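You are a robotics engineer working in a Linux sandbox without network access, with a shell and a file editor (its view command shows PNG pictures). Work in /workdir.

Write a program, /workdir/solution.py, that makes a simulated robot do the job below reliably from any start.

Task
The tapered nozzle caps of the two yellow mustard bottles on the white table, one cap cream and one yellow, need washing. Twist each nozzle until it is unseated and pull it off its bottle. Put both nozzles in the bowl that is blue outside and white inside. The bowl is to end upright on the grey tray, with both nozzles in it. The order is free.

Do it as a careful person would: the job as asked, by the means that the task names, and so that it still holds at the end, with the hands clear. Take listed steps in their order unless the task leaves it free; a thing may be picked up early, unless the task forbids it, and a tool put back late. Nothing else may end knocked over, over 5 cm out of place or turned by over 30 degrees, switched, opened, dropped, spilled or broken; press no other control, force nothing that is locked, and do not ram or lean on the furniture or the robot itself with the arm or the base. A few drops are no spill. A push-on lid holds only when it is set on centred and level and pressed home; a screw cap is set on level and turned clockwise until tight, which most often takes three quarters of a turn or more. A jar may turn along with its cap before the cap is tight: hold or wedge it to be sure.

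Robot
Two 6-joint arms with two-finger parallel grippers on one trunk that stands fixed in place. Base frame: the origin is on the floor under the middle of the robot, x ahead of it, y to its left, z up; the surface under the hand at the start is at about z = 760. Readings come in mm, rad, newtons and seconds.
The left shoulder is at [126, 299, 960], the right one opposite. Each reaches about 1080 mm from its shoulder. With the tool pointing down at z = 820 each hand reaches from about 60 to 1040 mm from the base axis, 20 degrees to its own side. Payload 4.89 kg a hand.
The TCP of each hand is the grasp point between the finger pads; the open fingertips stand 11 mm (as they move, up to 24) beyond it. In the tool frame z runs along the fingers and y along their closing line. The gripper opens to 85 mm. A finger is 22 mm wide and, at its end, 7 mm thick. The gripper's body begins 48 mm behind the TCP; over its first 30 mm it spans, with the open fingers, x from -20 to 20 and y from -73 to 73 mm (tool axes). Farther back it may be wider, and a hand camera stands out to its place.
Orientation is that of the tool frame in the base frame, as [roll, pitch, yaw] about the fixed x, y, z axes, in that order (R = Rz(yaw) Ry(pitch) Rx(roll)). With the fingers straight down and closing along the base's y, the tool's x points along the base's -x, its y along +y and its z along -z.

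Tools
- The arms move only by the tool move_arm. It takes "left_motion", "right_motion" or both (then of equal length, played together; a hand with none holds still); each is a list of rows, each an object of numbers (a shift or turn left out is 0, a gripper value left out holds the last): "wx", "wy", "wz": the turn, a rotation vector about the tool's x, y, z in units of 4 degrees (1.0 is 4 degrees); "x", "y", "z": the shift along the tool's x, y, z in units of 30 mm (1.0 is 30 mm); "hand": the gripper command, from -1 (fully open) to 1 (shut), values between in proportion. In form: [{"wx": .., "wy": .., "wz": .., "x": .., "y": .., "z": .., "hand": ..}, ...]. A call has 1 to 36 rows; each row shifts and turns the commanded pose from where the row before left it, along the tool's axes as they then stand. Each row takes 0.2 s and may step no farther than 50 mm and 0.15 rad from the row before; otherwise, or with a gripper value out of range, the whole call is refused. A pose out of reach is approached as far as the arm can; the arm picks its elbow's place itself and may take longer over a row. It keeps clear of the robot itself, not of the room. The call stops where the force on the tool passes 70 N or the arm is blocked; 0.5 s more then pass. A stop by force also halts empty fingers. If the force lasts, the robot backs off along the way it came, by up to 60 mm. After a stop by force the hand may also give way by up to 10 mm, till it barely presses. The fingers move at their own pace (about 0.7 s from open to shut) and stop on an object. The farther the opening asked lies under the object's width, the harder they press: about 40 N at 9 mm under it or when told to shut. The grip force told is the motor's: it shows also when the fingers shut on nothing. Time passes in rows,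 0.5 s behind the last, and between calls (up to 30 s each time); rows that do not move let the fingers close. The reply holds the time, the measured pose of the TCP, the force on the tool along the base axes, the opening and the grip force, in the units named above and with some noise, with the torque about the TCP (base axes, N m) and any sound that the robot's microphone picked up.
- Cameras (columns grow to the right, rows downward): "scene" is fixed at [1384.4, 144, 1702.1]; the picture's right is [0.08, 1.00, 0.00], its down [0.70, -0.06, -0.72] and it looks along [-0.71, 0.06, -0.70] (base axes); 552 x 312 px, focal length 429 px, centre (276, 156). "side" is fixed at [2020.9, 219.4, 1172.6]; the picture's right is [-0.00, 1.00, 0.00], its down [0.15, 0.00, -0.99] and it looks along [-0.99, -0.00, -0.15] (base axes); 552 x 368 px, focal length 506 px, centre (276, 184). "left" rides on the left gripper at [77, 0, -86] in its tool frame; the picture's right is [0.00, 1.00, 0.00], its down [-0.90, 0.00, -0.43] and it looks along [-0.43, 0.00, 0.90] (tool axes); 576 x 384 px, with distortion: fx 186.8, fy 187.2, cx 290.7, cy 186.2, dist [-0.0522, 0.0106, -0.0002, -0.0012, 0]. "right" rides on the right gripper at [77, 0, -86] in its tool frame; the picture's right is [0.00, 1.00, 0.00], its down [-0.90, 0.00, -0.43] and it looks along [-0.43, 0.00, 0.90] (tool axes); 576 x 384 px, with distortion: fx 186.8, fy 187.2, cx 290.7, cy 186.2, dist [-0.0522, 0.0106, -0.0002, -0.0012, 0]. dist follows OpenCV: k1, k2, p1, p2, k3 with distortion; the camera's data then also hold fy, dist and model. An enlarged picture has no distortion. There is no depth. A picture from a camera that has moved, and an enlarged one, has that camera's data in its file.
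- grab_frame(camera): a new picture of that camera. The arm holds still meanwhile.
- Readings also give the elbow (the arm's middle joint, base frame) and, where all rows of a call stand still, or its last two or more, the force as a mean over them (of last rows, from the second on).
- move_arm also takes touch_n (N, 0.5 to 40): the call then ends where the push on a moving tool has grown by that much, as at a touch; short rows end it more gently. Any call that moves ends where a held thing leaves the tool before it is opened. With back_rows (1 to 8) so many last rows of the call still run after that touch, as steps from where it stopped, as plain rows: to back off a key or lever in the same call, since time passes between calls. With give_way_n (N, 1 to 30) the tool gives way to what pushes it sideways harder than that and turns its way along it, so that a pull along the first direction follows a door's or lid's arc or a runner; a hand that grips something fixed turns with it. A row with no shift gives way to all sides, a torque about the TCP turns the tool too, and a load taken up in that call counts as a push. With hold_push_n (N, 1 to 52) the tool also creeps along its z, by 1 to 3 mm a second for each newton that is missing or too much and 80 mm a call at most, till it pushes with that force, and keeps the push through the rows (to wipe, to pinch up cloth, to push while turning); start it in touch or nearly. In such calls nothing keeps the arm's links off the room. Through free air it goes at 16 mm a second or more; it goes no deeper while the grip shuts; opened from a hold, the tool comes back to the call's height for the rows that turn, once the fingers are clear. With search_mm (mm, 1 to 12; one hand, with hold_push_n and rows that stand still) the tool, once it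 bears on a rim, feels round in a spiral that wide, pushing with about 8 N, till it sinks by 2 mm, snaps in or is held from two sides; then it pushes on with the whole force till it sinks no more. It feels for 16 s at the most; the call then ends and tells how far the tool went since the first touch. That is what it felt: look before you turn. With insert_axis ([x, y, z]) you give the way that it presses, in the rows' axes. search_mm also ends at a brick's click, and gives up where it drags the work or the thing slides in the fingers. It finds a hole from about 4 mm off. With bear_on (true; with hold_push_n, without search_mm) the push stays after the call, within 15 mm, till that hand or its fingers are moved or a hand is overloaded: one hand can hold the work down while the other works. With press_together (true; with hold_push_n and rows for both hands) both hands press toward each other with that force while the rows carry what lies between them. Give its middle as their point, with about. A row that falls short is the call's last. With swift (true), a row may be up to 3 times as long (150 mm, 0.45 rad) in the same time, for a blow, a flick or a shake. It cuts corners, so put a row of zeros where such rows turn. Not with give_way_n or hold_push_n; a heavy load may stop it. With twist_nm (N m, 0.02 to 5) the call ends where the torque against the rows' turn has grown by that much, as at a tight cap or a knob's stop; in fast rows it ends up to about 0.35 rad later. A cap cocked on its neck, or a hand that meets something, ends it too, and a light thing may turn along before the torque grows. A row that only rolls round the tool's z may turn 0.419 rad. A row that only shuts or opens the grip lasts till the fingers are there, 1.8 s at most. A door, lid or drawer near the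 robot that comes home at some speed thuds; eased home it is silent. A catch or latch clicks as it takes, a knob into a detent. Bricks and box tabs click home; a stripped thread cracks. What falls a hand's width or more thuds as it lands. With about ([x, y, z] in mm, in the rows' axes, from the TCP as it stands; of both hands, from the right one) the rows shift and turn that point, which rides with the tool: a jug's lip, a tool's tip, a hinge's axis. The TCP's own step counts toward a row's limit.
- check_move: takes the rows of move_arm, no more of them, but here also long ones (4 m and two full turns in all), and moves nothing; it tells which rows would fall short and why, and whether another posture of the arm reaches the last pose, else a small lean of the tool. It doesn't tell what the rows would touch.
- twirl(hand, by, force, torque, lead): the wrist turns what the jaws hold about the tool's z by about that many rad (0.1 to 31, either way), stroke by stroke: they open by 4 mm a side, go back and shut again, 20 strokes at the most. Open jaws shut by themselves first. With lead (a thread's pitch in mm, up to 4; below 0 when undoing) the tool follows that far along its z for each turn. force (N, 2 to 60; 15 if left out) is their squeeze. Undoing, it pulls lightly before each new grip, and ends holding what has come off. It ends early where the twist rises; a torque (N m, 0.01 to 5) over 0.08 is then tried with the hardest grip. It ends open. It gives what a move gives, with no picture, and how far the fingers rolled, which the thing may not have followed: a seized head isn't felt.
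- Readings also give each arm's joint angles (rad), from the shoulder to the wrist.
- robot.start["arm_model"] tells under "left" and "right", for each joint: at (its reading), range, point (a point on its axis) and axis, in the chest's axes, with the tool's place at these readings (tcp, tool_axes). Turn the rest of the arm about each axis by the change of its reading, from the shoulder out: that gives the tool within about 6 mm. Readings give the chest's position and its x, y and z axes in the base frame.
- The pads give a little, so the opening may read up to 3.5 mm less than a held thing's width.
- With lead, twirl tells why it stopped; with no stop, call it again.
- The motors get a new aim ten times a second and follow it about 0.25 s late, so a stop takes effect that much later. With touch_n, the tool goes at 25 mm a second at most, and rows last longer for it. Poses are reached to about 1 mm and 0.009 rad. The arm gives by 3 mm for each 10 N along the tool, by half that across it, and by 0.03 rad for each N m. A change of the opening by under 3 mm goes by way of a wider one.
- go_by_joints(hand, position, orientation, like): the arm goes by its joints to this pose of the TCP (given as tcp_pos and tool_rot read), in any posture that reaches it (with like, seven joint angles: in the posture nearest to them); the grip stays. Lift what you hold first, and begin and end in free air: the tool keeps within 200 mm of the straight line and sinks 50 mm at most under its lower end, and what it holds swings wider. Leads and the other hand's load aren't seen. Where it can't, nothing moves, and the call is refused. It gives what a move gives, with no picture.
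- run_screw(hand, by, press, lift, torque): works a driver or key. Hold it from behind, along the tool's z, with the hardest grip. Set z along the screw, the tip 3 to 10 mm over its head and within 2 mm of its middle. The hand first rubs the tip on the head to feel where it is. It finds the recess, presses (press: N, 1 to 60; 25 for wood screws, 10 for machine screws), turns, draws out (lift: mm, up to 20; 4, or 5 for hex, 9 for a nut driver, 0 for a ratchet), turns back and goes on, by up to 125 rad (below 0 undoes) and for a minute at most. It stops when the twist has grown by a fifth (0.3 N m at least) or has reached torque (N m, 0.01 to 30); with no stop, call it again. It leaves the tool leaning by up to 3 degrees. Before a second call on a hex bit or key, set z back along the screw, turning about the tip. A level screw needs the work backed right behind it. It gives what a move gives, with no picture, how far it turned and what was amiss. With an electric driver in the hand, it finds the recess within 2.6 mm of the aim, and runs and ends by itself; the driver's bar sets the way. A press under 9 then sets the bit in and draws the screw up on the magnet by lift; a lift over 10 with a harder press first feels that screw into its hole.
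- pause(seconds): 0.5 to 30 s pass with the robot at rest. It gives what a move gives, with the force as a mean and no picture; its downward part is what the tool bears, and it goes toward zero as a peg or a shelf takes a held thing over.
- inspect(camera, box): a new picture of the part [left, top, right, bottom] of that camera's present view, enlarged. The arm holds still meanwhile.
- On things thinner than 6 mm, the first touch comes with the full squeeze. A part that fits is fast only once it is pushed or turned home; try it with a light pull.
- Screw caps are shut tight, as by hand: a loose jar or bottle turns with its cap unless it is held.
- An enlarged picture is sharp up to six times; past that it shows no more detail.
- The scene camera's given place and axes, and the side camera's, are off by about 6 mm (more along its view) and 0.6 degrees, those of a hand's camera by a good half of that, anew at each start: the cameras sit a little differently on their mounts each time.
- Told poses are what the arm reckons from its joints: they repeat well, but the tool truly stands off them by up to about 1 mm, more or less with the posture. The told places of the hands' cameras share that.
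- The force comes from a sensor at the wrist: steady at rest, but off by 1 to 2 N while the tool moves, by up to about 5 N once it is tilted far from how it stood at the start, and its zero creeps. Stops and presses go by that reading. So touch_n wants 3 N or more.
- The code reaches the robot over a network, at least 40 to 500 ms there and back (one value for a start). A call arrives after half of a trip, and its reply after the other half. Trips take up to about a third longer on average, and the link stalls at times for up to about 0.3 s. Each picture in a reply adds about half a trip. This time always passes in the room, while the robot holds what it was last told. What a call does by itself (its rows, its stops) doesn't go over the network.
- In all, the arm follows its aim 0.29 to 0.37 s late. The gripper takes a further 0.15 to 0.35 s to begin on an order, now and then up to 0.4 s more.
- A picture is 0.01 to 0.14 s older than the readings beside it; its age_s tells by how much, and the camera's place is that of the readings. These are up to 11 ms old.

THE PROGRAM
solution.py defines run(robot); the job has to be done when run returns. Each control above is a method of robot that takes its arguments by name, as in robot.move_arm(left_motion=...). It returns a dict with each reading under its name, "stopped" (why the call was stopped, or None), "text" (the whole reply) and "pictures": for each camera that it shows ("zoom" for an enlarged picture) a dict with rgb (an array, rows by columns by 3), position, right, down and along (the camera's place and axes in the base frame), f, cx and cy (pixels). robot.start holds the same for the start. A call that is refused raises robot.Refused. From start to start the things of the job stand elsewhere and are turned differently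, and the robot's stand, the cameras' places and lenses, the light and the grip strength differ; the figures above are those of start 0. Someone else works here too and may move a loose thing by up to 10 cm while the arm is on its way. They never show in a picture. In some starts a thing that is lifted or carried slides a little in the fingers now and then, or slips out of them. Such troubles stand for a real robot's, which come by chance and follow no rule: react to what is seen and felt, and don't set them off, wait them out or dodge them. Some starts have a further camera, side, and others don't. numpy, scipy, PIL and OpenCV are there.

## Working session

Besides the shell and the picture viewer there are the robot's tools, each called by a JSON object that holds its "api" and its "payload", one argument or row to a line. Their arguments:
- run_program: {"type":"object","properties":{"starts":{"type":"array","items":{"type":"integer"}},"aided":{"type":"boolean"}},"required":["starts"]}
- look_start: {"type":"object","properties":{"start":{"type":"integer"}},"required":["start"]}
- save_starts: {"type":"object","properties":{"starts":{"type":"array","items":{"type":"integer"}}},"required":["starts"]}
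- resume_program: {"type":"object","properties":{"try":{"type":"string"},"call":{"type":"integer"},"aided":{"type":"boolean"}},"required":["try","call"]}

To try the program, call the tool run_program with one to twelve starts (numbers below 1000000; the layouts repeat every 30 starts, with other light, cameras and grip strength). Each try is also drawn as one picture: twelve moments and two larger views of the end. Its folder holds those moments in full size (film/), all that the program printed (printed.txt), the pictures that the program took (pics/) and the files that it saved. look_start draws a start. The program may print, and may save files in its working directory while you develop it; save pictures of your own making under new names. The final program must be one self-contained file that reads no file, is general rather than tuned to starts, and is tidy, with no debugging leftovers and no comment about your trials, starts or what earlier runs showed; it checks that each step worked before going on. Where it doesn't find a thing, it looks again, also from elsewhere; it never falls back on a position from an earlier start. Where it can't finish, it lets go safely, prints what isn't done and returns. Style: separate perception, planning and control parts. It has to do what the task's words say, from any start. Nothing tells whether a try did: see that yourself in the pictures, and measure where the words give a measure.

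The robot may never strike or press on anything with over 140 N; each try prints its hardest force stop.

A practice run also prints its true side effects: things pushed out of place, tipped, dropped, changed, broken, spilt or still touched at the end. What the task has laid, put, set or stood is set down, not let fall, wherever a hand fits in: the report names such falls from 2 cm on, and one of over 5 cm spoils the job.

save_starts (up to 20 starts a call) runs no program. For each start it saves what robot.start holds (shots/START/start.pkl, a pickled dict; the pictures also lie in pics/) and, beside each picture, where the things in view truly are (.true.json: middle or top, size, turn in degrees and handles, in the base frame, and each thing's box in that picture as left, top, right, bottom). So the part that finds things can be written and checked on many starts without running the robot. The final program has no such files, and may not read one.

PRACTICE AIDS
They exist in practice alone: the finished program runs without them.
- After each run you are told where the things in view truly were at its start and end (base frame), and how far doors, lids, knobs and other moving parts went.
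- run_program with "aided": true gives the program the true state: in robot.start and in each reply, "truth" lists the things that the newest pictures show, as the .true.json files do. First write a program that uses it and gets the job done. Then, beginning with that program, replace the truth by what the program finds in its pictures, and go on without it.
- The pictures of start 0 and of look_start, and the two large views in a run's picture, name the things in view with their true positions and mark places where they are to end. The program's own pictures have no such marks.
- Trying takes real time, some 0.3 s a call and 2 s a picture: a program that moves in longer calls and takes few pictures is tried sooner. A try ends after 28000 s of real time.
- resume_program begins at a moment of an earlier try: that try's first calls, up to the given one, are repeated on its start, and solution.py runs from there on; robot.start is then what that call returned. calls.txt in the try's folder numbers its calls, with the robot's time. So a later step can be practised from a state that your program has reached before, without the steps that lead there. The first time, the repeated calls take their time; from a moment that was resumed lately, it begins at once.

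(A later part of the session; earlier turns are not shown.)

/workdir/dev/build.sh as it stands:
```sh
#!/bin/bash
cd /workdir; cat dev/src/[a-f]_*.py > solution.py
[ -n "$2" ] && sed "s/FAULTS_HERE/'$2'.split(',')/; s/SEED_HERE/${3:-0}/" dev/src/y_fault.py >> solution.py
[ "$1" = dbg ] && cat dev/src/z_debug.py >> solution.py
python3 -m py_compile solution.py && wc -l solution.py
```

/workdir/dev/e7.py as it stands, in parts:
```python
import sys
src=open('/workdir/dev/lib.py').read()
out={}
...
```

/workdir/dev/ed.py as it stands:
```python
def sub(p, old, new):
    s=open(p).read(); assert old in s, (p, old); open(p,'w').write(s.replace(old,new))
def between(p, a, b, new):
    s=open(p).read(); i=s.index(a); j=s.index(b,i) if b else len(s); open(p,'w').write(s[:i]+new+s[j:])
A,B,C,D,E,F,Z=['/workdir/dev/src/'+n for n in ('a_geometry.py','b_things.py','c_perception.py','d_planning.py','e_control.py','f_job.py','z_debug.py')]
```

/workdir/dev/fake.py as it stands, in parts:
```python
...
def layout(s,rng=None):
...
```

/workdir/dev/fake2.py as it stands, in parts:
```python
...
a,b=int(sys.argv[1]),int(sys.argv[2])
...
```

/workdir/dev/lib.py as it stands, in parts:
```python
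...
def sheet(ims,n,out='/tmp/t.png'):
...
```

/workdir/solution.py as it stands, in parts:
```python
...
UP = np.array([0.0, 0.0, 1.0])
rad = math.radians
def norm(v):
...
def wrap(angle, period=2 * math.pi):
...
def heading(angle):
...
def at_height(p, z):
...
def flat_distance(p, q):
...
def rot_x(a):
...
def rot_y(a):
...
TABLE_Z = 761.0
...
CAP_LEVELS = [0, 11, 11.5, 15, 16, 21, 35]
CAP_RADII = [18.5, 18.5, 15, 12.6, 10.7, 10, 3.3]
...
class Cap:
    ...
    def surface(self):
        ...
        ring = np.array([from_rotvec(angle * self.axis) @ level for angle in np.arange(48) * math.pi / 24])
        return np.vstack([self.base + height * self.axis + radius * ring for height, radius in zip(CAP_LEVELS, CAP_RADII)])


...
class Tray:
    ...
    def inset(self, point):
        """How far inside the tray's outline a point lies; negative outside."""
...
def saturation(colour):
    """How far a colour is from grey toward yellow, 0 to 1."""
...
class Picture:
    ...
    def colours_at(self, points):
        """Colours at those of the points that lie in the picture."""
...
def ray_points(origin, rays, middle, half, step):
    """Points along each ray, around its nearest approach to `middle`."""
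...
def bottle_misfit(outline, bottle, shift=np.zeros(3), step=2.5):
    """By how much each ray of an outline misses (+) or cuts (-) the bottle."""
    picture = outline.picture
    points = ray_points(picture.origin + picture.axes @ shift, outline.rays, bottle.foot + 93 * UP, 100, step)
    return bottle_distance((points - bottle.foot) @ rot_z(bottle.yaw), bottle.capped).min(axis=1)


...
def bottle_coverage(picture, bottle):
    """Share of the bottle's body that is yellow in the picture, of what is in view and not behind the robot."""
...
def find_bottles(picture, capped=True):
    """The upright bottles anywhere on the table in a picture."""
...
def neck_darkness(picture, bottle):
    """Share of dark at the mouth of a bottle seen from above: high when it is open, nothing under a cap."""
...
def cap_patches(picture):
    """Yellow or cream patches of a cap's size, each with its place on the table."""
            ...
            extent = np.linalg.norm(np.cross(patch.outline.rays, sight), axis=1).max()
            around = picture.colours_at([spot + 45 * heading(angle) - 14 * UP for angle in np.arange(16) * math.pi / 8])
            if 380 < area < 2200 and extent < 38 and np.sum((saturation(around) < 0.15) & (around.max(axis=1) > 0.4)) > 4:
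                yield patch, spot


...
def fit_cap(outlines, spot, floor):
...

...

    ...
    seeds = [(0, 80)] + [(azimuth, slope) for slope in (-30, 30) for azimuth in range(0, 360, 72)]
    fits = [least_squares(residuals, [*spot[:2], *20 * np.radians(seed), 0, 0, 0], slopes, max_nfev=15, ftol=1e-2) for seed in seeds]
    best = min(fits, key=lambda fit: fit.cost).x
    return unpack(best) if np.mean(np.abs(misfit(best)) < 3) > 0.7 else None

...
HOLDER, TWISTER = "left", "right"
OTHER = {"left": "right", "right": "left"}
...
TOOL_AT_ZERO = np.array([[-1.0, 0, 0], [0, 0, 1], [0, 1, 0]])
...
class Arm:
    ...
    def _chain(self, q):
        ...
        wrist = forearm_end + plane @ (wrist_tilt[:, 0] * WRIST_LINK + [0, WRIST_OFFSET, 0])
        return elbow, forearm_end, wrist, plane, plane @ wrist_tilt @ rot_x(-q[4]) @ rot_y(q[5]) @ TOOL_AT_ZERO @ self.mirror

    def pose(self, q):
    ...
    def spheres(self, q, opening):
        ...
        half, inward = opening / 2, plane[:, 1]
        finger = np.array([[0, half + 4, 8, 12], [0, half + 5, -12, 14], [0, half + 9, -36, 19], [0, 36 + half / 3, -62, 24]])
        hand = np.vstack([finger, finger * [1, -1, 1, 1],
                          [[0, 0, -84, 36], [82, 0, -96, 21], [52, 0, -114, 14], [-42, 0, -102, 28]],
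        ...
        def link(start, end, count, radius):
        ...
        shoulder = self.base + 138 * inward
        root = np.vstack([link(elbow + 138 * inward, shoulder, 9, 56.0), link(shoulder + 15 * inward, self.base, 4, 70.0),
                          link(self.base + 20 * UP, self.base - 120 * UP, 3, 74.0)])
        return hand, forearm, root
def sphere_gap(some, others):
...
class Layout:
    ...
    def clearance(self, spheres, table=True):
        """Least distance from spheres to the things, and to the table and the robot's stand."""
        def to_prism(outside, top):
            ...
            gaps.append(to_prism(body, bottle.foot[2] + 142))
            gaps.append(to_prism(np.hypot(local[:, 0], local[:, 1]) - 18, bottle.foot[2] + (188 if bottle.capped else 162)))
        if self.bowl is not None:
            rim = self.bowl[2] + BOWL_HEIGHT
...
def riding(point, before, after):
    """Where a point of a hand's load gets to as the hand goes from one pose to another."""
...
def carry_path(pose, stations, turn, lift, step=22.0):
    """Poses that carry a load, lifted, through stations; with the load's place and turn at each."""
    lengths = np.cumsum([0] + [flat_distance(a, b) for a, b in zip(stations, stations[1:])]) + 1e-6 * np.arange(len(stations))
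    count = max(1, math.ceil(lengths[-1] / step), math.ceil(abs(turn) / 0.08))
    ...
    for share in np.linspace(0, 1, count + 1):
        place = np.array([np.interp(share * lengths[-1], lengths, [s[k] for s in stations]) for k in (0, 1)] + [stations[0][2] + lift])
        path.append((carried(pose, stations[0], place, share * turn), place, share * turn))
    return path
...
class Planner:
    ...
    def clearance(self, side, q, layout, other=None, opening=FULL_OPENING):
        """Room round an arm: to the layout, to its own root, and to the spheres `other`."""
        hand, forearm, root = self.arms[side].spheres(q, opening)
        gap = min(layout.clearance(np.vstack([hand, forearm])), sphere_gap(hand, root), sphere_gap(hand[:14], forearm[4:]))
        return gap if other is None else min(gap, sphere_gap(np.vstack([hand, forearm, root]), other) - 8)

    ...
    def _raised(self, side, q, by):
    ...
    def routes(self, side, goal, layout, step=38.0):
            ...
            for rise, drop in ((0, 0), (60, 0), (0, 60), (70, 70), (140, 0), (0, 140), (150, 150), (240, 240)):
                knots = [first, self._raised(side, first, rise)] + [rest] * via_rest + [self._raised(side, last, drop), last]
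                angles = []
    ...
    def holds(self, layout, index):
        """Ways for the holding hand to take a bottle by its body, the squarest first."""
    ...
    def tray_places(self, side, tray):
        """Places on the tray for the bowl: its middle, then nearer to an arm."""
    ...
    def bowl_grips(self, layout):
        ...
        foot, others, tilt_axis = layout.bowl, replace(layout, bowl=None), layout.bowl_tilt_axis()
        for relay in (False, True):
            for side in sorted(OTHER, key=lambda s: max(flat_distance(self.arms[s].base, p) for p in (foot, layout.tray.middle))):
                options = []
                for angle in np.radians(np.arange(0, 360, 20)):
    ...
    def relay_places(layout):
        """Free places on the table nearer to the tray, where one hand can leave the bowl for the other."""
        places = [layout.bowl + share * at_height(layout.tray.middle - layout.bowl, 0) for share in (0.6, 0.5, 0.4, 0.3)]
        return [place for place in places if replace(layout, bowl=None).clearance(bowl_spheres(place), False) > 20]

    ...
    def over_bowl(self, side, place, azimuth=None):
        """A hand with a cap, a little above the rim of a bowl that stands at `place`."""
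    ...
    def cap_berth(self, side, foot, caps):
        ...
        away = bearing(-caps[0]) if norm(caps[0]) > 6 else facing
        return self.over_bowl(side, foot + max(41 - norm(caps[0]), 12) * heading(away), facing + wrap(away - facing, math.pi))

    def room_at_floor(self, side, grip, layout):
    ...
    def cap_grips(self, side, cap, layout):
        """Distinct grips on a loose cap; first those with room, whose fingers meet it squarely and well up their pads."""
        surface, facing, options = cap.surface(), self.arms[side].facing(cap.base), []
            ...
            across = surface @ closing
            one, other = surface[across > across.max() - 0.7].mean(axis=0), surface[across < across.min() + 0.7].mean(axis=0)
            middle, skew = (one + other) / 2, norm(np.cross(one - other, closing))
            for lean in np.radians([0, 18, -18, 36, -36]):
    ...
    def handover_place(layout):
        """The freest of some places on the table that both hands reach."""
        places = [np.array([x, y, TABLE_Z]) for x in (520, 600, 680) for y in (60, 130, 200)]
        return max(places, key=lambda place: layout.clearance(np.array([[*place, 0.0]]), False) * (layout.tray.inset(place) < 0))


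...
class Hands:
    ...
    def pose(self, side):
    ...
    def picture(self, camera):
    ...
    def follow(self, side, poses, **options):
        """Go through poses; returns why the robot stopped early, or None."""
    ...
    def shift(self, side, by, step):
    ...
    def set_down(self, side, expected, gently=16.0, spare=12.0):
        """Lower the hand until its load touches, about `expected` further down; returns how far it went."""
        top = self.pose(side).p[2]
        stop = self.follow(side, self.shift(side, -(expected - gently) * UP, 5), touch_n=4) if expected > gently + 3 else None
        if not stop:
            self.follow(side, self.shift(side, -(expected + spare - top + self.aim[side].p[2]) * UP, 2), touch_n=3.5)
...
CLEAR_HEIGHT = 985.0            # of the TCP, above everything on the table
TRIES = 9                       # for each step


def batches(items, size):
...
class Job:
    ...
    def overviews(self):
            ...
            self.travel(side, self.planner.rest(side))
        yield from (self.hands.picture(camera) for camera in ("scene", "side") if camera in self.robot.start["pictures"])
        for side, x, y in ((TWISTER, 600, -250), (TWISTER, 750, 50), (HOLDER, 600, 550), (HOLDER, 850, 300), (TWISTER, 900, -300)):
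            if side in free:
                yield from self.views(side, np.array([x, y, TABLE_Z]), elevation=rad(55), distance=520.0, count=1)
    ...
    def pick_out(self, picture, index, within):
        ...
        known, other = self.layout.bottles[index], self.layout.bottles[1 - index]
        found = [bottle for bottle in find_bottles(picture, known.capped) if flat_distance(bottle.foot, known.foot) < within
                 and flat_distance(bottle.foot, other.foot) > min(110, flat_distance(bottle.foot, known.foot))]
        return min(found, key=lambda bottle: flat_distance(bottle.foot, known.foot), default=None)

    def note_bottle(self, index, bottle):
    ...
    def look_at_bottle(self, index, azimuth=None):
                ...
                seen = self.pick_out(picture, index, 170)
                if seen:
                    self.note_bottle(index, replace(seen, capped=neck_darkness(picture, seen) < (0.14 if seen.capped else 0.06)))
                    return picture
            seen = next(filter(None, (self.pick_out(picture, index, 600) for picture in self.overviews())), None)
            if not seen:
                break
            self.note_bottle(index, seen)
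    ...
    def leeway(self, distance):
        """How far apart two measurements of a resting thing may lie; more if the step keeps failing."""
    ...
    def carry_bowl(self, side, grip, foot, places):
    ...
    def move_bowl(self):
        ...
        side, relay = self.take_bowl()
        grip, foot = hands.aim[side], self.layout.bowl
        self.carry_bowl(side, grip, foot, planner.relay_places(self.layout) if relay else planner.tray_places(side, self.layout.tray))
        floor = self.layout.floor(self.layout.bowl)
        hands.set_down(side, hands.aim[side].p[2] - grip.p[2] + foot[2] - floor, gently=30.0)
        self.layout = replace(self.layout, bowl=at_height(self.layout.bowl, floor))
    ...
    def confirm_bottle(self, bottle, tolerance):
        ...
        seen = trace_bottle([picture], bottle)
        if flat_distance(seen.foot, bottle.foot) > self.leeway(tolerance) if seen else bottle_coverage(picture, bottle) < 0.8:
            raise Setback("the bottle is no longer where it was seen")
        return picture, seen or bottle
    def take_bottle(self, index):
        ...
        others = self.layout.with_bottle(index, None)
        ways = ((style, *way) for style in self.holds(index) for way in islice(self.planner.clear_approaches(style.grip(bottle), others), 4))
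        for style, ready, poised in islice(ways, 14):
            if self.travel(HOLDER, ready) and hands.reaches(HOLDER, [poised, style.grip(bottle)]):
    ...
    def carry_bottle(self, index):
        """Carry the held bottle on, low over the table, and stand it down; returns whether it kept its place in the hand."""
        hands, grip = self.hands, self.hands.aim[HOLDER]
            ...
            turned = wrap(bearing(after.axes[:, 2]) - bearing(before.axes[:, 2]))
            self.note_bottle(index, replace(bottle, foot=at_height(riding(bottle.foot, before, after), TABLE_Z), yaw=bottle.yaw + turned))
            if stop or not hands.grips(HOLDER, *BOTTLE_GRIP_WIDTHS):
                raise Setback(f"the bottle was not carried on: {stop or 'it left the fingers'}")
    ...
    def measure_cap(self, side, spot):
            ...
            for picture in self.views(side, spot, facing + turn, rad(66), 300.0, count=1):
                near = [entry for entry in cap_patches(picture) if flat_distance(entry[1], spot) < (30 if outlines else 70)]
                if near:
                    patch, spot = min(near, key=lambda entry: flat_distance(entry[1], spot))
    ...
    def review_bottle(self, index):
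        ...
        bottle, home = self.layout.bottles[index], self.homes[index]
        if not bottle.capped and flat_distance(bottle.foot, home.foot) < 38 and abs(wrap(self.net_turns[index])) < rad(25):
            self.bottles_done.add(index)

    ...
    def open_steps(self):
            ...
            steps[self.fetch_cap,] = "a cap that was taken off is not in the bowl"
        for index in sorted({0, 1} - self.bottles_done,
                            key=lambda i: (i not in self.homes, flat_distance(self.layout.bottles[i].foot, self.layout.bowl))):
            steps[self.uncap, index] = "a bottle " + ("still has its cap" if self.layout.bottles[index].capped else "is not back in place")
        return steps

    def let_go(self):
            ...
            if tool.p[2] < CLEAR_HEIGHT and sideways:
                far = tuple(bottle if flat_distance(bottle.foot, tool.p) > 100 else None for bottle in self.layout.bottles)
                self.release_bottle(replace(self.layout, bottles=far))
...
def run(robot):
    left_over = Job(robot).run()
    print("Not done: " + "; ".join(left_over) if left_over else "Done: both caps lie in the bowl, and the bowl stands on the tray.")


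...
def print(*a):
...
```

```bash
cd /workdir; export OMP_NUM_THREADS=1 OPENBLAS_NUM_THREADS=1
cat > /tmp/p.py <<'E'
exec(open('/workdir/dev/ed.py').read())
s=open(A).read()
open(A,'w').write('''"""Unscrews the nozzle caps of two mustard bottles and leaves them in the bowl, with the bowl on the tray.

The bowl goes onto the tray first. Then the left hand holds each bottle in turn while the right hand twists its
cap off and sets it down in the bowl, and the bottle is stood back where it was. After each step the hands'
cameras check how things stand, and whatever is amiss is done again.

Parts: geometry, the things of the job, perception, planning, control, and the job that ties them together.
Lengths are in mm and angles in radians, in the robot's base frame.
"""

'''+s)
sub(B,"return np.vstack([self.base + height * self.axis + radius * ring for height, radius in zip(CAP_LEVELS, CAP_RADII)])",
 "return np.vstack([self.base + up * self.axis + radius * ring for up, radius in zip(CAP_LEVELS, CAP_RADII)])")
sub(C,'''            around = picture.colours_at([spot + 45 * heading(angle) - 14 * UP for angle in np.arange(16) * math.pi / 8])
            if 380 < area < 2200 and extent < 38 and np.sum((saturation(around) < 0.15) & (around.max(axis=1) > 0.4)) > 4:
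''','''            around = picture.colours_at([spot + 45 * heading(angle) - 14 * UP for angle in np.arange(16) * math.pi / 8])
            bare = (saturation(around) < 0.15) & (around.max(axis=1) > 0.4)
            if 380 < area < 2200 and extent < 38 and bare.sum() > 4:
''')
sub(C,'''    picture = outline.picture
    points = ray_points(picture.origin + picture.axes @ shift, outline.rays, cap.base + 12 * cap.axis, 27, 1.0) - cap.base
''','''    origin = outline.picture.origin + outline.picture.axes @ shift
    points = ray_points(origin, outline.rays, cap.base + 12 * cap.axis, 27, 1.0) - cap.base
''')
sub(C,'''    fits = [least_squares(residuals, [*spot[:2], *20 * np.radians(seed), 0, 0, 0], slopes, max_nfev=15, ftol=1e-2) for seed in seeds]
''','''    fits = [least_squares(residuals, [*spot[:2], *20 * np.radians(seed), 0, 0, 0], slopes, max_nfev=15, ftol=1e-2)
            for seed in seeds]
''')
sub(D,'''        return elbow, forearm_end, wrist, plane, plane @ wrist_tilt @ rot_x(-q[4]) @ rot_y(q[5]) @ TOOL_AT_ZERO @ self.mirror
''','''        axes = plane @ wrist_tilt @ rot_x(-q[4]) @ rot_y(q[5]) @ TOOL_AT_ZERO @ self.mirror
        return elbow, forearm_end, wrist, plane, axes
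''')
sub(D,"[0, half + 9, -36, 19], [0, 36 + half / 3, -62, 24]])","[0, half + 9, -36, 19],\n                           [0, 36 + half / 3, -62, 24]])")
sub(D,"link(elbow + 138 * inward, shoulder, 9, 56.0), link(shoulder","link(elbow + 138 * inward, shoulder, 9, 56.0),\n                          link(shoulder")
sub(D,'''            gaps.append(to_prism(np.hypot(local[:, 0], local[:, 1]) - 18, bottle.foot[2] + (188 if bottle.capped else 162)))
''','''            neck = np.hypot(local[:, 0], local[:, 1]) - 18
            gaps.append(to_prism(neck, bottle.foot[2] + (188 if bottle.capped else 162)))
''')
sub(D,"lengths = np.cumsum([0] + [flat_distance(a, b) for a, b in zip(stations, stations[1:])]) + 1e-6 * np.arange(len(stations))",
      "lengths = np.cumsum([0] + [flat_distance(a, b) + 1e-6 for a, b in zip(stations, stations[1:])])")
sub(D,'''        place = np.array([np.interp(share * lengths[-1], lengths, [s[k] for s in stations]) for k in (0, 1)] + [stations[0][2] + lift])
''','''        place = [np.interp(share * lengths[-1], lengths, [station[k] for station in stations]) for k in (0, 1)]
        place = at_height(place, stations[0][2] + lift)
''')
sub(D,"sphere_gap(hand, root), sphere_gap(hand[:14], forearm[4:]))","sphere_gap(hand, root),\n                  sphere_gap(hand[:14], forearm[4:]))")
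sub(D,"knots = [first, self._raised(side, first, rise)] + [rest] * via_rest + [self._raised(side, last, drop), last]",
      "knots = [first, self._raised(side, first, rise), *[rest] * via_rest, self._raised(side, last, drop), last]")
sub(D,'''        for relay in (False, True):
            for side in sorted(OTHER, key=lambda s: max(flat_distance(self.arms[s].base, p) for p in (foot, layout.tray.middle))):
''','''        reach = {side: max(flat_distance(arm.base, place) for place in (foot, layout.tray.middle))
                 for side, arm in self.arms.items()}
        for relay in (False, True):
            for side in sorted(reach, key=reach.get):
''')
sub(D,'''        places = [layout.bowl + share * at_height(layout.tray.middle - layout.bowl, 0) for share in (0.6, 0.5, 0.4, 0.3)]
''','''        way = at_height(layout.tray.middle - layout.bowl, 0)
        places = [layout.bowl + share * way for share in (0.6, 0.5, 0.4, 0.3)]
''')
sub(D,'''        return self.over_bowl(side, foot + max(41 - norm(caps[0]), 12) * heading(away), facing + wrap(away - facing, math.pi))
''','''        place = foot + max(41 - norm(caps[0]), 12) * heading(away)
        return self.over_bowl(side, place, facing + wrap(away - facing, math.pi))
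''')
sub(D,"Distinct grips on a loose cap; first those with room, whose fingers meet it squarely and well up their pads.",
      "Distinct grips on a loose cap; first those with room, whose fingers meet it squarely and deep.")
sub(D,'''            one, other = surface[across > across.max() - 0.7].mean(axis=0), surface[across < across.min() + 0.7].mean(axis=0)
''','''            one = surface[across > across.max() - 0.7].mean(axis=0)
            other = surface[across < across.min() + 0.7].mean(axis=0)
''')
sub(D,'''        places = [np.array([x, y, TABLE_Z]) for x in (520, 600, 680) for y in (60, 130, 200)]
        return max(places, key=lambda place: layout.clearance(np.array([[*place, 0.0]]), False) * (layout.tray.inset(place) < 0))
''','''        def room(place):
            return layout.clearance(np.array([[*place, 0.0]]), False) * (layout.tray.inset(place) < 0)

        return max((np.array([x, y, TABLE_Z]) for x in (520, 600, 680) for y in (60, 130, 200)), key=room)
''')
sub(E,'''        top = self.pose(side).p[2]
        stop = self.follow(side, self.shift(side, -(expected - gently) * UP, 5), touch_n=4) if expected > gently + 3 else None
''','''        top, stop = self.pose(side).p[2], None
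        if expected > gently + 3:
            stop = self.follow(side, self.shift(side, -(expected - gently) * UP, 5), touch_n=4)
''')
sub(F,'''        yield from (self.hands.picture(camera) for camera in ("scene", "side") if camera in self.robot.start["pictures"])
        for side, x, y in ((TWISTER, 600, -250), (TWISTER, 750, 50), (HOLDER, 600, 550), (HOLDER, 850, 300), (TWISTER, 900, -300)):
''','''        for camera in ("scene", "side"):
            if camera in self.robot.start["pictures"]:
                yield self.hands.picture(camera)
        for side, x, y in SEARCH_VIEWS:
''')
sub(F,'''TRIES = 9                       # for each step
''','''TRIES = 9                       # for each step
SEARCH_VIEWS = ((TWISTER, 600, -250), (TWISTER, 750, 50), (HOLDER, 600, 550), (HOLDER, 850, 300), (TWISTER, 900, -300))
''')
sub(F,'''        found = [bottle for bottle in find_bottles(picture, known.capped) if flat_distance(bottle.foot, known.foot) < within
''','''        found = [bottle for bottle in find_bottles(picture, known.capped)
                 if flat_distance(bottle.foot, known.foot) < within
''')
sub(F,'''                    self.note_bottle(index, replace(seen, capped=neck_darkness(picture, seen) < (0.14 if seen.capped else 0.06)))
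''','''                    capped = neck_darkness(picture, seen) < (0.14 if seen.capped else 0.06)
                    self.note_bottle(index, replace(seen, capped=capped))
''')
sub(F,'''        grip, foot = hands.aim[side], self.layout.bowl
        self.carry_bowl(side, grip, foot, planner.relay_places(self.layout) if relay else planner.tray_places(side, self.layout.tray))
''','''        grip, foot = hands.aim[side], self.layout.bowl
        places = planner.relay_places(self.layout) if relay else planner.tray_places(side, self.layout.tray)
        self.carry_bowl(side, grip, foot, places)
''')
sub(F,'''        if flat_distance(seen.foot, bottle.foot) > self.leeway(tolerance) if seen else bottle_coverage(picture, bottle) < 0.8:
            raise''','''        if seen:
            moved = flat_distance(seen.foot, bottle.foot) > self.leeway(tolerance)
        else:
            moved = bottle_coverage(picture, bottle) < 0.8
        if moved:
            raise''')
sub(F,"ways = ((style, *way) for style in self.holds(index) for way in","ways = ((style, *way) for style in self.holds(index)\n                for way in")
sub(F,"Carry the held bottle on, low over the table, and stand it down; returns whether it kept its place in the hand.",
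      "Carry the held bottle on, low over the table, and stand it down; returns whether it stayed put in the hand.")
sub(F,'''            self.note_bottle(index, replace(bottle, foot=at_height(riding(bottle.foot, before, after), TABLE_Z), yaw=bottle.yaw + turned))
''','''            foot = at_height(riding(bottle.foot, before, after), TABLE_Z)
            self.note_bottle(index, replace(bottle, foot=foot, yaw=bottle.yaw + turned))
''')
sub(F,'''                near = [entry for entry in cap_patches(picture) if flat_distance(entry[1], spot) < (30 if outlines else 70)]
''','''                within = 30 if outlines else 70
                near = [entry for entry in cap_patches(picture) if flat_distance(entry[1], spot) < within]
''')
sub(F,'''        if not bottle.capped and flat_distance(bottle.foot, home.foot) < 38 and abs(wrap(self.net_turns[index])) < rad(25):
''','''        at_home = flat_distance(bottle.foot, home.foot) < 38 and abs(wrap(self.net_turns[index])) < rad(25)
        if at_home and not bottle.capped:
''')
between(F,'''        for index in sorted({0, 1} - self.bottles_done,''','''        return steps
''','''        bottles, bowl = self.layout.bottles, self.layout.bowl
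        for index in sorted({0, 1} - self.bottles_done,
                            key=lambda i: (i not in self.homes, flat_distance(bottles[i].foot, bowl))):
            amiss = "still has its cap" if bottles[index].capped else "is not back in place"
            steps[self.uncap, index] = f"a bottle {amiss}"
''')
sub(F,"far = tuple(bottle if flat_distance(bottle.foot, tool.p) > 100 else None for bottle in self.layout.bottles)",
      "far = tuple(b if flat_distance(b.foot, tool.p) > 100 else None for b in self.layout.bottles)")
sub(F,'''    print("Not done: " + "; ".join(left_over) if left_over else "Done: both caps lie in the bowl, and the bowl stands on the tray.")
''','''    if left_over:
        print("Not done: " + "; ".join(left_over))
    else:
        print("Done: both caps lie in the bowl, and the bowl stands on the tray.")
''')
E
python3 /tmp/p.py; dev/build.sh; awk 'length>120 {print FNR": "$0}' solution.py; grep -n -i -E "truth|debug|start [0-9]|trial|open\(" solution.py; cat dev/fake2.py | head -30
```

```text
1838 solution.py
882:                 knots = [first, self._raised(side, first, rise), *[rest] * via_rest, self._raised(side, last, drop), last]
1557:         """Carry the held bottle on, low over the table, and stand it down; returns whether it stayed put in the hand."""
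from fake import *
import sys
def shake(L,rng):
    for _ in range(100):
        k=rng.integers(3); d=rng.uniform(40,100)*heading(rng.uniform(0,7))
        if k<2: M=L.with_bottle(k,replace(L.bottles[k],foot=L.bottles[k].foot+d,yaw=L.bottles[k].yaw+rad(rng.uniform(-25,25))))
        else: M=replace(L,bowl=L.bowl+d)
        edge=L.tray.middle[0]-200
        if min(M.bottles[0].foot[0]-50,M.bowl[0]-60)<edge: continue
        if all(M.with_bottle(i,None).clearance(bottle_spheres(M.bottles[i]),False)>8 for i in (0,1)) and replace(M,bowl=None).clearance(bowl_spheres(M.bowl),False)>5: return M
a,b=int(sys.argv[1]),int(sys.argv[2])
for n in range(a,b):
    s=n%30; L=layout(s); L=shake(L,np.random.default_rng(n)) if n>=30 else L
    t=time.time(); print(n,dry(s,L),f'{time.time()-t:.1f}s',flush=True)
```

```bash
cd /workdir; export OMP_NUM_THREADS=1 OPENBLAS_NUM_THREADS=1
cat > /tmp/p.py <<'E'
exec(open('/workdir/dev/ed.py').read())
sub(D,'''                knots = [first, self._raised(side, first, rise), *[rest] * via_rest, self._raised(side, last, drop), last]
''','''                middle = [rest] if via_rest else []
                knots = [first, self._raised(side, first, rise), *middle, self._raised(side, last, drop), last]
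''')
sub(F,"Carry the held bottle on, low over the table, and stand it down; returns whether it stayed put in the hand.",
      "Carry the held bottle on, low over the table, and stand it down; False if it slid in the fingers.")
E
python3 /tmp/p.py; dev/build.sh; cd dev; timeout 200 python3 fake2.py 0 3 | cut -c1-200; tail -12 ../solution.py; md5sum ../solution.py
```

```text
1839 solution.py
0 bowl r 300 1  | [912. 320.] az-90 sk0 ->[710. 120.] t0 back 0 0 | [609. 627.] az-78 sk0 ->[590. 240.] t0 back 0 0 0.2s
1 bowl r 140 -1  | [473. 309.] az23 sk0 ->[560. 240.] t0 back 0 0 | [838. 246.] az-90 sk0 ->[710. 120.] t0 back 0 0 0.2s
2 bowl r 300 1  | [912. 260.] az-90 sk0 ->[740.  60.] t0 back 0 0 | [591. 546.] az-122 sk0 ->[590. 240.] t0 back 0 0 0.2s
                self.attempt(self.review_bottle, step[1])
        for side in OTHER:
            self.attempt(self.park, side)
        return list(self.open_steps().values())


def run(robot):
    left_over = Job(robot).run()
    if left_over:
        print("Not done: " + "; ".join(left_over))
    else:
        print("Done: both caps lie in the bowl, and the bowl stands on the tray.")
56077f66d486d744f09ab28cb75fd294  ../solution.py
```

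{"api": "run_program", "payload": {
  "starts": [120,121,122,123,124,125,126,127,128,129,130,131]
}}

```text
start 120: the program ran to its end; ended at 294 s after 178 calls; force stops 0; side effects: none; picture: runs/015_start120/film.png
truly, at the start (base frame, mm): honey mustard bottle middle [609.0, 627.0, 840.0], turned 102.0 degrees; nozzle cap middle [609.0, 627.0, 929.0], turned 102.0 degrees; bowl top [515.0, 203.0, 768.0], turned -94.0 degrees; mustard bottle middle [912.0, 320.0, 843.0], turned 90.0 degrees; nozzle cap middle [912.0, 320.0, 932.0], turned 90.0 degrees; cereal bowl middle [515.0, 203.0, 794.0], turned -94.0 degrees; object tray middle [600.0, -185.0, 771.0], turned 0.0 degrees
truly, at the end (base frame, mm): honey mustard bottle middle [608.0, 627.0, 840.0], turned 101.0 degrees; nozzle cap middle [623.0, -184.0, 793.0], turned 177.0 degrees; bowl top [602.0, -187.0, 772.0], turned -95.0 degrees; mustard bottle middle [908.0, 316.0, 843.0], turned 92.0 degrees; nozzle cap middle [587.0, -190.0, 789.0], turned 175.0 degrees; cereal bowl middle [602.0, -187.0, 798.0], turned -95.0 degrees; object tray middle [600.0, -185.0, 771.0], turned 0.0 degrees; kitchen scale tare button middle [684.0, -490.0, 779.0], slid to -0.0 (shut 0.0, open 2.0)
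truly, parts that move: scale power button slides from 0 (shut) to 2 (open) mm: -0 at the start, -0 to -0 on the way, -0 at the end; kitchen scale tare button slides from 0 (shut) to 2 (open) mm: -0 at the start, -0 to -0 on the way, -0 at the end
Done: both caps lie in the bowl, and the bowl stands on the tray.

start 121: the program ran to its end; ended at 289 s after 167 calls; force stops 0; side effects: none; picture: runs/015_start121/film.png
truly, at the start (base frame, mm): honey mustard bottle middle [473.0, 309.0, 840.0], turned 23.0 degrees; nozzle cap middle [473.0, 309.0, 929.0], turned 23.0 degrees; bowl top [457.0, 61.0, 768.0], turned -174.0 degrees; mustard bottle middle [838.0, 246.0, 843.0], turned 90.0 degrees; nozzle cap middle [838.0, 246.0, 932.0], turned 90.0 degrees; cereal bowl middle [457.0, 61.0, 794.0], turned -174.0 degrees; object tray middle [526.0, -260.0, 771.0], turned 0.0 degrees; marker board middle [831.0, 239.0, 761.0], turned -2.0 degrees
truly, at the end (base frame, mm): honey mustard bottle middle [475.0, 309.0, 840.0], turned 21.0 degrees; nozzle cap middle [506.0, -259.0, 793.0], turned 88.0 degrees; bowl top [525.0, -258.0, 772.0], turned -177.0 degrees; mustard bottle middle [839.0, 247.0, 843.0], turned 91.0 degrees; nozzle cap middle [542.0, -255.0, 795.0], turned 167.0 degrees; cereal bowl middle [525.0, -258.0, 798.0], turned -177.0 degrees; object tray middle [526.0, -260.0, 771.0], turned 0.0 degrees; kitchen scale tare button middle [610.0, -565.0, 779.0], slid to -0.0 (shut 0.0, open 2.0); kitchen scale middle [696.0, -510.0, 769.0], turned -90.0 degrees
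truly, parts that move: scale power button slides from 0 (shut) to 2 (open) mm: -0 at the start, -0 to -0 on the way, -0 at the end; kitchen scale tare button slides from 0 (shut) to 2 (open) mm: -0 at the start, -0 to -0 on the way, -0 at the end
Done: both caps lie in the bowl, and the bowl stands on the tray.

start 122: the program ran to its end; ended at 305 s after 180 calls; force stops 0; side effects: none; picture: runs/015_start122/film.png
truly, at the start (base frame, mm): honey mustard bottle middle [591.0, 546.0, 840.0], turned 58.0 degrees; nozzle cap middle [591.0, 546.0, 929.0], turned 58.0 degrees; bowl top [516.0, 149.0, 768.0], turned -93.0 degrees; mustard bottle middle [912.0, 260.0, 843.0], turned 90.0 degrees; nozzle cap middle [912.0, 260.0, 932.0], turned 90.0 degrees; cereal bowl middle [516.0, 149.0, 794.0], turned -93.0 degrees; object tray middle [499.0, -346.0, 771.0], turned 90.0 degrees
truly, at the end (base frame, mm): honey mustard bottle middle [586.0, 543.0, 840.0], turned 59.0 degrees; nozzle cap middle [518.0, -347.0, 794.0], turned 111.0 degrees; bowl top [498.0, -344.0, 772.0], turned -90.0 degrees; mustard bottle middle [909.0, 263.0, 843.0], turned 92.0 degrees; nozzle cap middle [483.0, -341.0, 789.0], turned 169.0 degrees; cereal bowl middle [498.0, -344.0, 798.0], turned -90.0 degrees; object tray middle [499.0, -346.0, 771.0], turned 90.0 degrees; kitchen scale tare button middle [684.0, -551.0, 779.0], slid to -0.0 (shut 0.0, open 2.0)
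truly, parts that move: kitchen scale tare button slides from 0 (shut) to 2 (open) mm: -0 at the start, -0 to -0 on the way, -0 at the end
Done: both caps lie in the bowl, and the bowl stands on the tray.

start 123: the program ran to its end; ended at 281 s after 184 calls; force stops 0; side effects: none; picture: runs/015_start123/film.png
truly, at the start (base frame, mm): honey mustard bottle middle [659.0, 361.0, 840.0], turned 77.0 degrees; nozzle cap middle [659.0, 361.0, 929.0], turned 77.0 degrees; bowl top [526.0, 180.0, 768.0], turned 54.0 degrees; mustard bottle middle [962.0, 330.0, 843.0], turned 90.0 degrees; nozzle cap middle [962.0, 330.0, 932.0], turned 90.0 degrees; cereal bowl middle [526.0, 180.0, 794.0], turned 54.0 degrees; object tray middle [643.0, -183.0, 771.0], turned -178.0 degrees
truly, at the end (base frame, mm): honey mustard bottle middle [659.0, 361.0, 840.0], turned 78.0 degrees; nozzle cap middle [619.0, -189.0, 791.0], turned 148.0 degrees; bowl top [635.0, -187.0, 772.0], turned 52.0 degrees; mustard bottle middle [960.0, 333.0, 843.0], turned 94.0 degrees; nozzle cap middle [656.0, -181.0, 794.0], turned 175.0 degrees; cereal bowl middle [635.0, -187.0, 798.0], turned 52.0 degrees; object tray middle [643.0, -183.0, 771.0], turned -178.0 degrees; kitchen scale tare button middle [734.0, -481.0, 779.0], slid to -0.0 (shut 0.0, open 2.0)
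truly, parts that move: kitchen scale tare button slides from 0 (shut) to 2 (open) mm: -0 at the start, -0 to -0 on the way, -0 at the end; scale power button slides from 0 (shut) to 2 (open) mm: -0 at the start, -0 to -0 on the way, -0 at the end
Setback in move_bowl: the bowl is no longer where it was seen
Done: both caps lie in the bowl, and the bowl stands on the tray.

start 124: the program ran to its end; ended at 307 s after 187 calls; force stops 0; side effects: none; picture: runs/015_start124/film.png
truly, at the start (base frame, mm): honey mustard bottle middle [404.0, 675.0, 840.0], turned 116.0 degrees; nozzle cap middle [404.0, 675.0, 929.0], turned 116.0 degrees; bowl top [436.0, 391.0, 768.0], turned -52.0 degrees; mustard bottle middle [862.0, 442.0, 843.0], turned 90.0 degrees; nozzle cap middle [862.0, 442.0, 932.0], turned 90.0 degrees; cereal bowl middle [436.0, 391.0, 794.0], turned -52.0 degrees; object tray middle [550.0, -63.0, 771.0], turned 0.0 degrees
truly, at the end (base frame, mm): honey mustard bottle middle [405.0, 674.0, 840.0], turned 118.0 degrees; nozzle cap middle [563.0, -61.0, 793.0], turned -165.0 degrees; bowl top [545.0, -67.0, 772.0], turned -52.0 degrees; mustard bottle middle [863.0, 443.0, 843.0], turned 92.0 degrees; nozzle cap middle [530.0, -72.0, 789.0], turned -180.0 degrees; cereal bowl middle [545.0, -67.0, 798.0], turned -52.0 degrees; object tray middle [550.0, -63.0, 771.0], turned 0.0 degrees; kitchen scale tare button middle [634.0, -368.0, 779.0], slid to -0.0 (shut 0.0, open 2.0); scale power button middle [608.0, -313.0, 770.0], slid to -0.0 (shut 0.0, open 2.0)
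truly, parts that move: kitchen scale tare button slides from 0 (shut) to 2 (open) mm: -0 at the start, -0 to -0 on the way, -0 at the end; scale power button slides from 0 (shut) to 2 (open) mm: -0 at the start, -0 to -0 on the way, -0 at the end
Done: both caps lie in the bowl, and the bowl stands on the tray.

start 125: the program ran to its end; ended at 280 s after 171 calls; force stops 0; side effects: none; picture: runs/015_start125/film.png
truly, at the start (base frame, mm): honey mustard bottle middle [585.0, 573.0, 840.0], turned 178.0 degrees; nozzle cap middle [585.0, 573.0, 929.0], turned 178.0 degrees; bowl top [530.0, -7.0, 768.0], turned 80.0 degrees; mustard bottle middle [912.0, 229.0, 843.0], turned 90.0 degrees; nozzle cap middle [912.0, 229.0, 932.0], turned 90.0 degrees; cereal bowl middle [530.0, -7.0, 794.0], turned 80.0 degrees; object tray middle [600.0, -276.0, 771.0], turned 0.0 degrees
truly, at the end (base frame, mm): honey mustard bottle middle [584.0, 572.0, 840.0], turned -180.0 degrees; nozzle cap middle [614.0, -272.0, 795.0], turned -99.0 degrees; bowl top [592.0, -277.0, 772.0], turned 85.0 degrees; mustard bottle middle [910.0, 231.0, 843.0], turned 91.0 degrees; nozzle cap middle [578.0, -282.0, 789.0], turned 164.0 degrees; cereal bowl middle [592.0, -277.0, 798.0], turned 85.0 degrees; object tray middle [600.0, -276.0, 771.0], turned 0.0 degrees; kitchen scale tare button middle [684.0, -581.0, 779.0], slid to -0.0 (shut 0.0, open 2.0)
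truly, parts that move: kitchen scale tare button slides from 0 (shut) to 2 (open) mm: -0 at the start, -0 to -0 on the way, -0 at the end; scale power button slides from 0 (shut) to 2 (open) mm: -0 at the start, -0 to -0 on the way, -0 at the end
Done: both caps lie in the bowl, and the bowl stands on the tray.

start 126: the program ran to its end; ended at 358 s after 185 calls; force stops 0; side effects: none; picture: runs/015_start126/film.png
truly, at the start (base frame, mm): honey mustard bottle middle [525.0, 444.0, 840.0], turned -8.0 degrees; nozzle cap middle [525.0, 444.0, 929.0], turned -8.0 degrees; bowl top [483.0, 176.0, 768.0], turned -116.0 degrees; mustard bottle middle [912.0, 241.0, 843.0], turned 90.0 degrees; nozzle cap middle [912.0, 241.0, 932.0], turned 90.0 degrees; cereal bowl middle [483.0, 176.0, 794.0], turned -116.0 degrees; object tray middle [600.0, -264.0, 771.0], turned 0.0 degrees
truly, at the end (base frame, mm): honey mustard bottle middle [524.0, 445.0, 840.0], turned -13.0 degrees; nozzle cap middle [627.0, -257.0, 795.0], turned -104.0 degrees; bowl top [602.0, -260.0, 772.0], turned -119.0 degrees; mustard bottle middle [913.0, 244.0, 843.0], turned 91.0 degrees; nozzle cap middle [589.0, -260.0, 789.0], turned 174.0 degrees; cereal bowl middle [602.0, -260.0, 798.0], turned -119.0 degrees; object tray middle [600.0, -264.0, 771.0], turned 0.0 degrees; scale power button middle [658.0, -514.0, 770.0], slid to -0.0 (shut 0.0, open 2.0); kitchen scale tare button middle [684.0, -569.0, 779.0], slid to -0.0 (shut 0.0, open 2.0)
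truly, parts that move: scale power button slides from 0 (shut) to 2 (open) mm: -0 at the start, -0 to -0 on the way, -0 at the end; kitchen scale tare button slides from 0 (shut) to 2 (open) mm: -0 at the start, -0 to -0 on the way, -0 at the end
Done: both caps lie in the bowl, and the bowl stands on the tray.

start 127: the program ran to its end; ended at 285 s after 173 calls; force stops 0; side effects: none; picture: runs/015_start127/film.png
truly, at the start (base frame, mm): honey mustard bottle middle [471.0, 363.0, 840.0], turned 23.0 degrees; nozzle cap middle [471.0, 363.0, 929.0], turned 23.0 degrees; bowl top [503.0, 48.0, 768.0], turned -76.0 degrees; mustard bottle middle [843.0, 196.0, 843.0], turned 90.0 degrees; nozzle cap middle [843.0, 196.0, 932.0], turned 90.0 degrees; cereal bowl middle [503.0, 48.0, 794.0], turned -76.0 degrees; object tray middle [532.0, -310.0, 771.0], turned 0.0 degrees
truly, at the end (base frame, mm): honey mustard bottle middle [471.0, 361.0, 840.0], turned 20.0 degrees; nozzle cap middle [557.0, -309.0, 794.0], turned 82.0 degrees; bowl top [538.0, -308.0, 772.0], turned -77.0 degrees; mustard bottle middle [842.0, 200.0, 843.0], turned 92.0 degrees; nozzle cap middle [521.0, -307.0, 789.0], turned 162.0 degrees; cereal bowl middle [538.0, -308.0, 798.0], turned -77.0 degrees; object tray middle [532.0, -310.0, 771.0], turned 0.0 degrees; kitchen scale tare button middle [616.0, -615.0, 779.0], slid to -0.0 (shut 0.0, open 2.0); kitchen scale middle [702.0, -560.0, 769.0], turned -90.0 degrees
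truly, parts that move: kitchen scale tare button slides from 0 (shut) to 2 (open) mm: -0 at the start, -0 to -0 on the way, -0 at the end; scale power button slides from 0 (shut) to 2 (open) mm: -0 at the start, -0 to -0 on the way, -0 at the end
Done: both caps lie in the bowl, and the bowl stands on the tray.

start 128: the program ran to its end; ended at 348 s after 201 calls; force stops 0; side effects: none; picture: runs/015_start128/film.png
truly, at the start (base frame, mm): honey mustard bottle middle [504.0, 535.0, 840.0], turned 74.0 degrees; nozzle cap middle [504.0, 535.0, 929.0], turned 74.0 degrees; bowl top [545.0, 28.0, 768.0], turned -24.0 degrees; mustard bottle middle [927.0, 196.0, 843.0], turned 90.0 degrees; nozzle cap middle [927.0, 196.0, 932.0], turned 90.0 degrees; cereal bowl middle [545.0, 28.0, 794.0], turned -24.0 degrees; object tray middle [615.0, -310.0, 771.0], turned 0.0 degrees
truly, at the end (base frame, mm): honey mustard bottle middle [503.0, 533.0, 840.0], turned 74.0 degrees; nozzle cap middle [637.0, -307.0, 793.0], turned 137.0 degrees; bowl top [618.0, -307.0, 772.0], turned -24.0 degrees; mustard bottle middle [920.0, 190.0, 843.0], turned 93.0 degrees; nozzle cap middle [602.0, -307.0, 791.0], turned 174.0 degrees; cereal bowl middle [618.0, -307.0, 798.0], turned -24.0 degrees; object tray middle [615.0, -310.0, 771.0], turned 0.0 degrees; kitchen scale tare button middle [699.0, -615.0, 779.0], slid to -0.0 (shut 0.0, open 2.0)
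truly, parts that move: kitchen scale tare button slides from 0 (shut) to 2 (open) mm: -0 at the start, -0 to -0 on the way, -0 at the end; scale power button slides from 0 (shut) to 2 (open) mm: -0 at the start, -0 to -0 on the way, -0 at the end
Setback in uncap: the bottle slid in the fingers
Done: both caps lie in the bowl, and the bowl stands on the tray.

start 129: the program ran to its end; ended at 303 s after 187 calls; force stops 0; side effects: none; picture: runs/015_start129/film.png
truly, at the start (base frame, mm): honey mustard bottle middle [534.0, 797.0, 840.0], turned -150.0 degrees; nozzle cap middle [534.0, 797.0, 929.0], turned -150.0 degrees; bowl top [480.0, 430.0, 768.0], turned 91.0 degrees; mustard bottle middle [912.0, 432.0, 843.0], turned 90.0 degrees; nozzle cap middle [912.0, 432.0, 932.0], turned 90.0 degrees; cereal bowl middle [480.0, 430.0, 794.0], turned 91.0 degrees; object tray middle [600.0, -73.0, 771.0], turned 0.0 degrees
truly, at the end (base frame, mm): honey mustard bottle middle [531.0, 798.0, 840.0], turned -151.0 degrees; nozzle cap middle [617.0, -60.0, 798.0], turned -74.0 degrees; bowl top [596.0, -70.0, 772.0], turned 87.0 degrees; mustard bottle middle [908.0, 432.0, 843.0], turned 91.0 degrees; nozzle cap middle [581.0, -74.0, 789.0], turned -175.0 degrees; cereal bowl middle [596.0, -70.0, 798.0], turned 87.0 degrees; object tray middle [600.0, -73.0, 771.0], turned 0.0 degrees; kitchen scale tare button middle [684.0, -378.0, 779.0], slid to -0.0 (shut 0.0, open 2.0)
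truly, parts that move: kitchen scale tare button slides from 0 (shut) to 2 (open) mm: -0 at the start, -0 to -0 on the way, -0 at the end; scale power button slides from 0 (shut) to 2 (open) mm: -0 at the start, -0 to -0 on the way, -0 at the end
Done: both caps lie in the bowl, and the bowl stands on the tray.

start 130: the program ran to its end; ended at 315 s after 174 calls; force stops 0; side effects: none; picture: runs/015_start130/film.png
truly, at the start (base frame, mm): honey mustard bottle middle [541.0, 608.0, 840.0], turned 112.0 degrees; nozzle cap middle [541.0, 608.0, 929.0], turned 112.0 degrees; bowl top [559.0, 143.0, 768.0], turned -65.0 degrees; mustard bottle middle [912.0, 388.0, 843.0], turned 90.0 degrees; nozzle cap middle [912.0, 388.0, 932.0], turned 90.0 degrees; cereal bowl middle [559.0, 143.0, 794.0], turned -65.0 degrees; object tray middle [600.0, -118.0, 771.0], turned 0.0 degrees
truly, at the end (base frame, mm): honey mustard bottle middle [539.0, 609.0, 840.0], turned 114.0 degrees; nozzle cap middle [611.0, -126.0, 792.0], turned -159.0 degrees; bowl top [595.0, -131.0, 772.0], turned -65.0 degrees; mustard bottle middle [909.0, 388.0, 843.0], turned 94.0 degrees; nozzle cap middle [579.0, -139.0, 792.0], turned 178.0 degrees; cereal bowl middle [595.0, -131.0, 798.0], turned -65.0 degrees; object tray middle [600.0, -118.0, 771.0], turned 0.0 degrees; kitchen scale tare button middle [684.0, -423.0, 779.0], slid to -0.0 (shut 0.0, open 2.0)
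truly, parts that move: kitchen scale tare button slides from 0 (shut) to 2 (open) mm: -0 at the start, -0 to -0 on the way, -0 at the end; scale power button slides from 0 (shut) to 2 (open) mm: -0 at the start, -0 to -0 on the way, -0 at the end
Done: both caps lie in the bowl, and the bowl stands on the tray.

start 131: the program ran to its end; ended at 415 s after 220 calls; force stops 0; side effects: none; picture: runs/015_start131/film.png
truly, at the start (base frame, mm): honey mustard bottle middle [487.0, 559.0, 840.0], turned 19.0 degrees; nozzle cap middle [487.0, 559.0, 929.0], turned 19.0 degrees; bowl top [578.0, 366.0, 768.0], turned -117.0 degrees; mustard bottle middle [912.0, 358.0, 843.0], turned 90.0 degrees; nozzle cap middle [912.0, 358.0, 932.0], turned 90.0 degrees; cereal bowl middle [578.0, 366.0, 794.0], turned -117.0 degrees; object tray middle [555.0, -150.0, 771.0], turned 1.0 degrees
truly, at the end (base frame, mm): honey mustard bottle middle [482.0, 556.0, 840.0], turned 16.0 degrees; nozzle cap middle [573.0, -139.0, 793.0], turned -99.0 degrees; bowl top [554.0, -143.0, 772.0], turned -114.0 degrees; mustard bottle middle [910.0, 360.0, 843.0], turned 92.0 degrees; nozzle cap middle [538.0, -147.0, 789.0], turned 178.0 degrees; cereal bowl middle [554.0, -143.0, 798.0], turned -114.0 degrees; object tray middle [555.0, -150.0, 771.0], turned 1.0 degrees; kitchen scale tare button middle [684.0, -453.0, 779.0], slid to -0.0 (shut 0.0, open 2.0)
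truly, parts that move: kitchen scale tare button slides from 0 (shut) to 2 (open) mm: -0 at the start, -0 to -0 on the way, -0 at the end; scale power button slides from 0 (shut) to 2 (open) mm: -0 at the start, -0 to -0 on the way, -0 at the end
Setback in uncap: the bottle slid in the fingers
Done: both caps lie in the bowl, and the bowl stands on the tray.
```

```bash
cd /workdir; cp solution.py dev/v_015.py; ls runs/015_start120/film | head -20; python3 -c "
from PIL import Image; print(Image.open('runs/015_start120/film.png').size)"
cat > dev/ends.py <<'E'
exec(open('/workdir/dev/lib.py').read())
ims=[]
for run in sorted(glob.glob(sys.argv[1])):
    f=sorted(glob.glob(run+'/pics/*_right.png'),key=lambda p:int(os.path.basename(p).split('_')[0]))[-1]
    im=np.array(Image.open(f).convert('RGB'))[10:230,170:410].copy(); cv2.putText(im,run.split('start')[1],(4,16),0,0.55,(255,0,0),2); ims.append(im)
sheet(ims,6)
E
python3 dev/ends.py 'runs/015_*'
```

```text
00_0s.png
01_16s.png
02_42s.png
03_58s.png
04_75s.png
05_105s.png
06_128s.png
07_155s.png
08_179s.png
09_211s.png
10_264s.png
11_294s.png
(1280, 1000)
```

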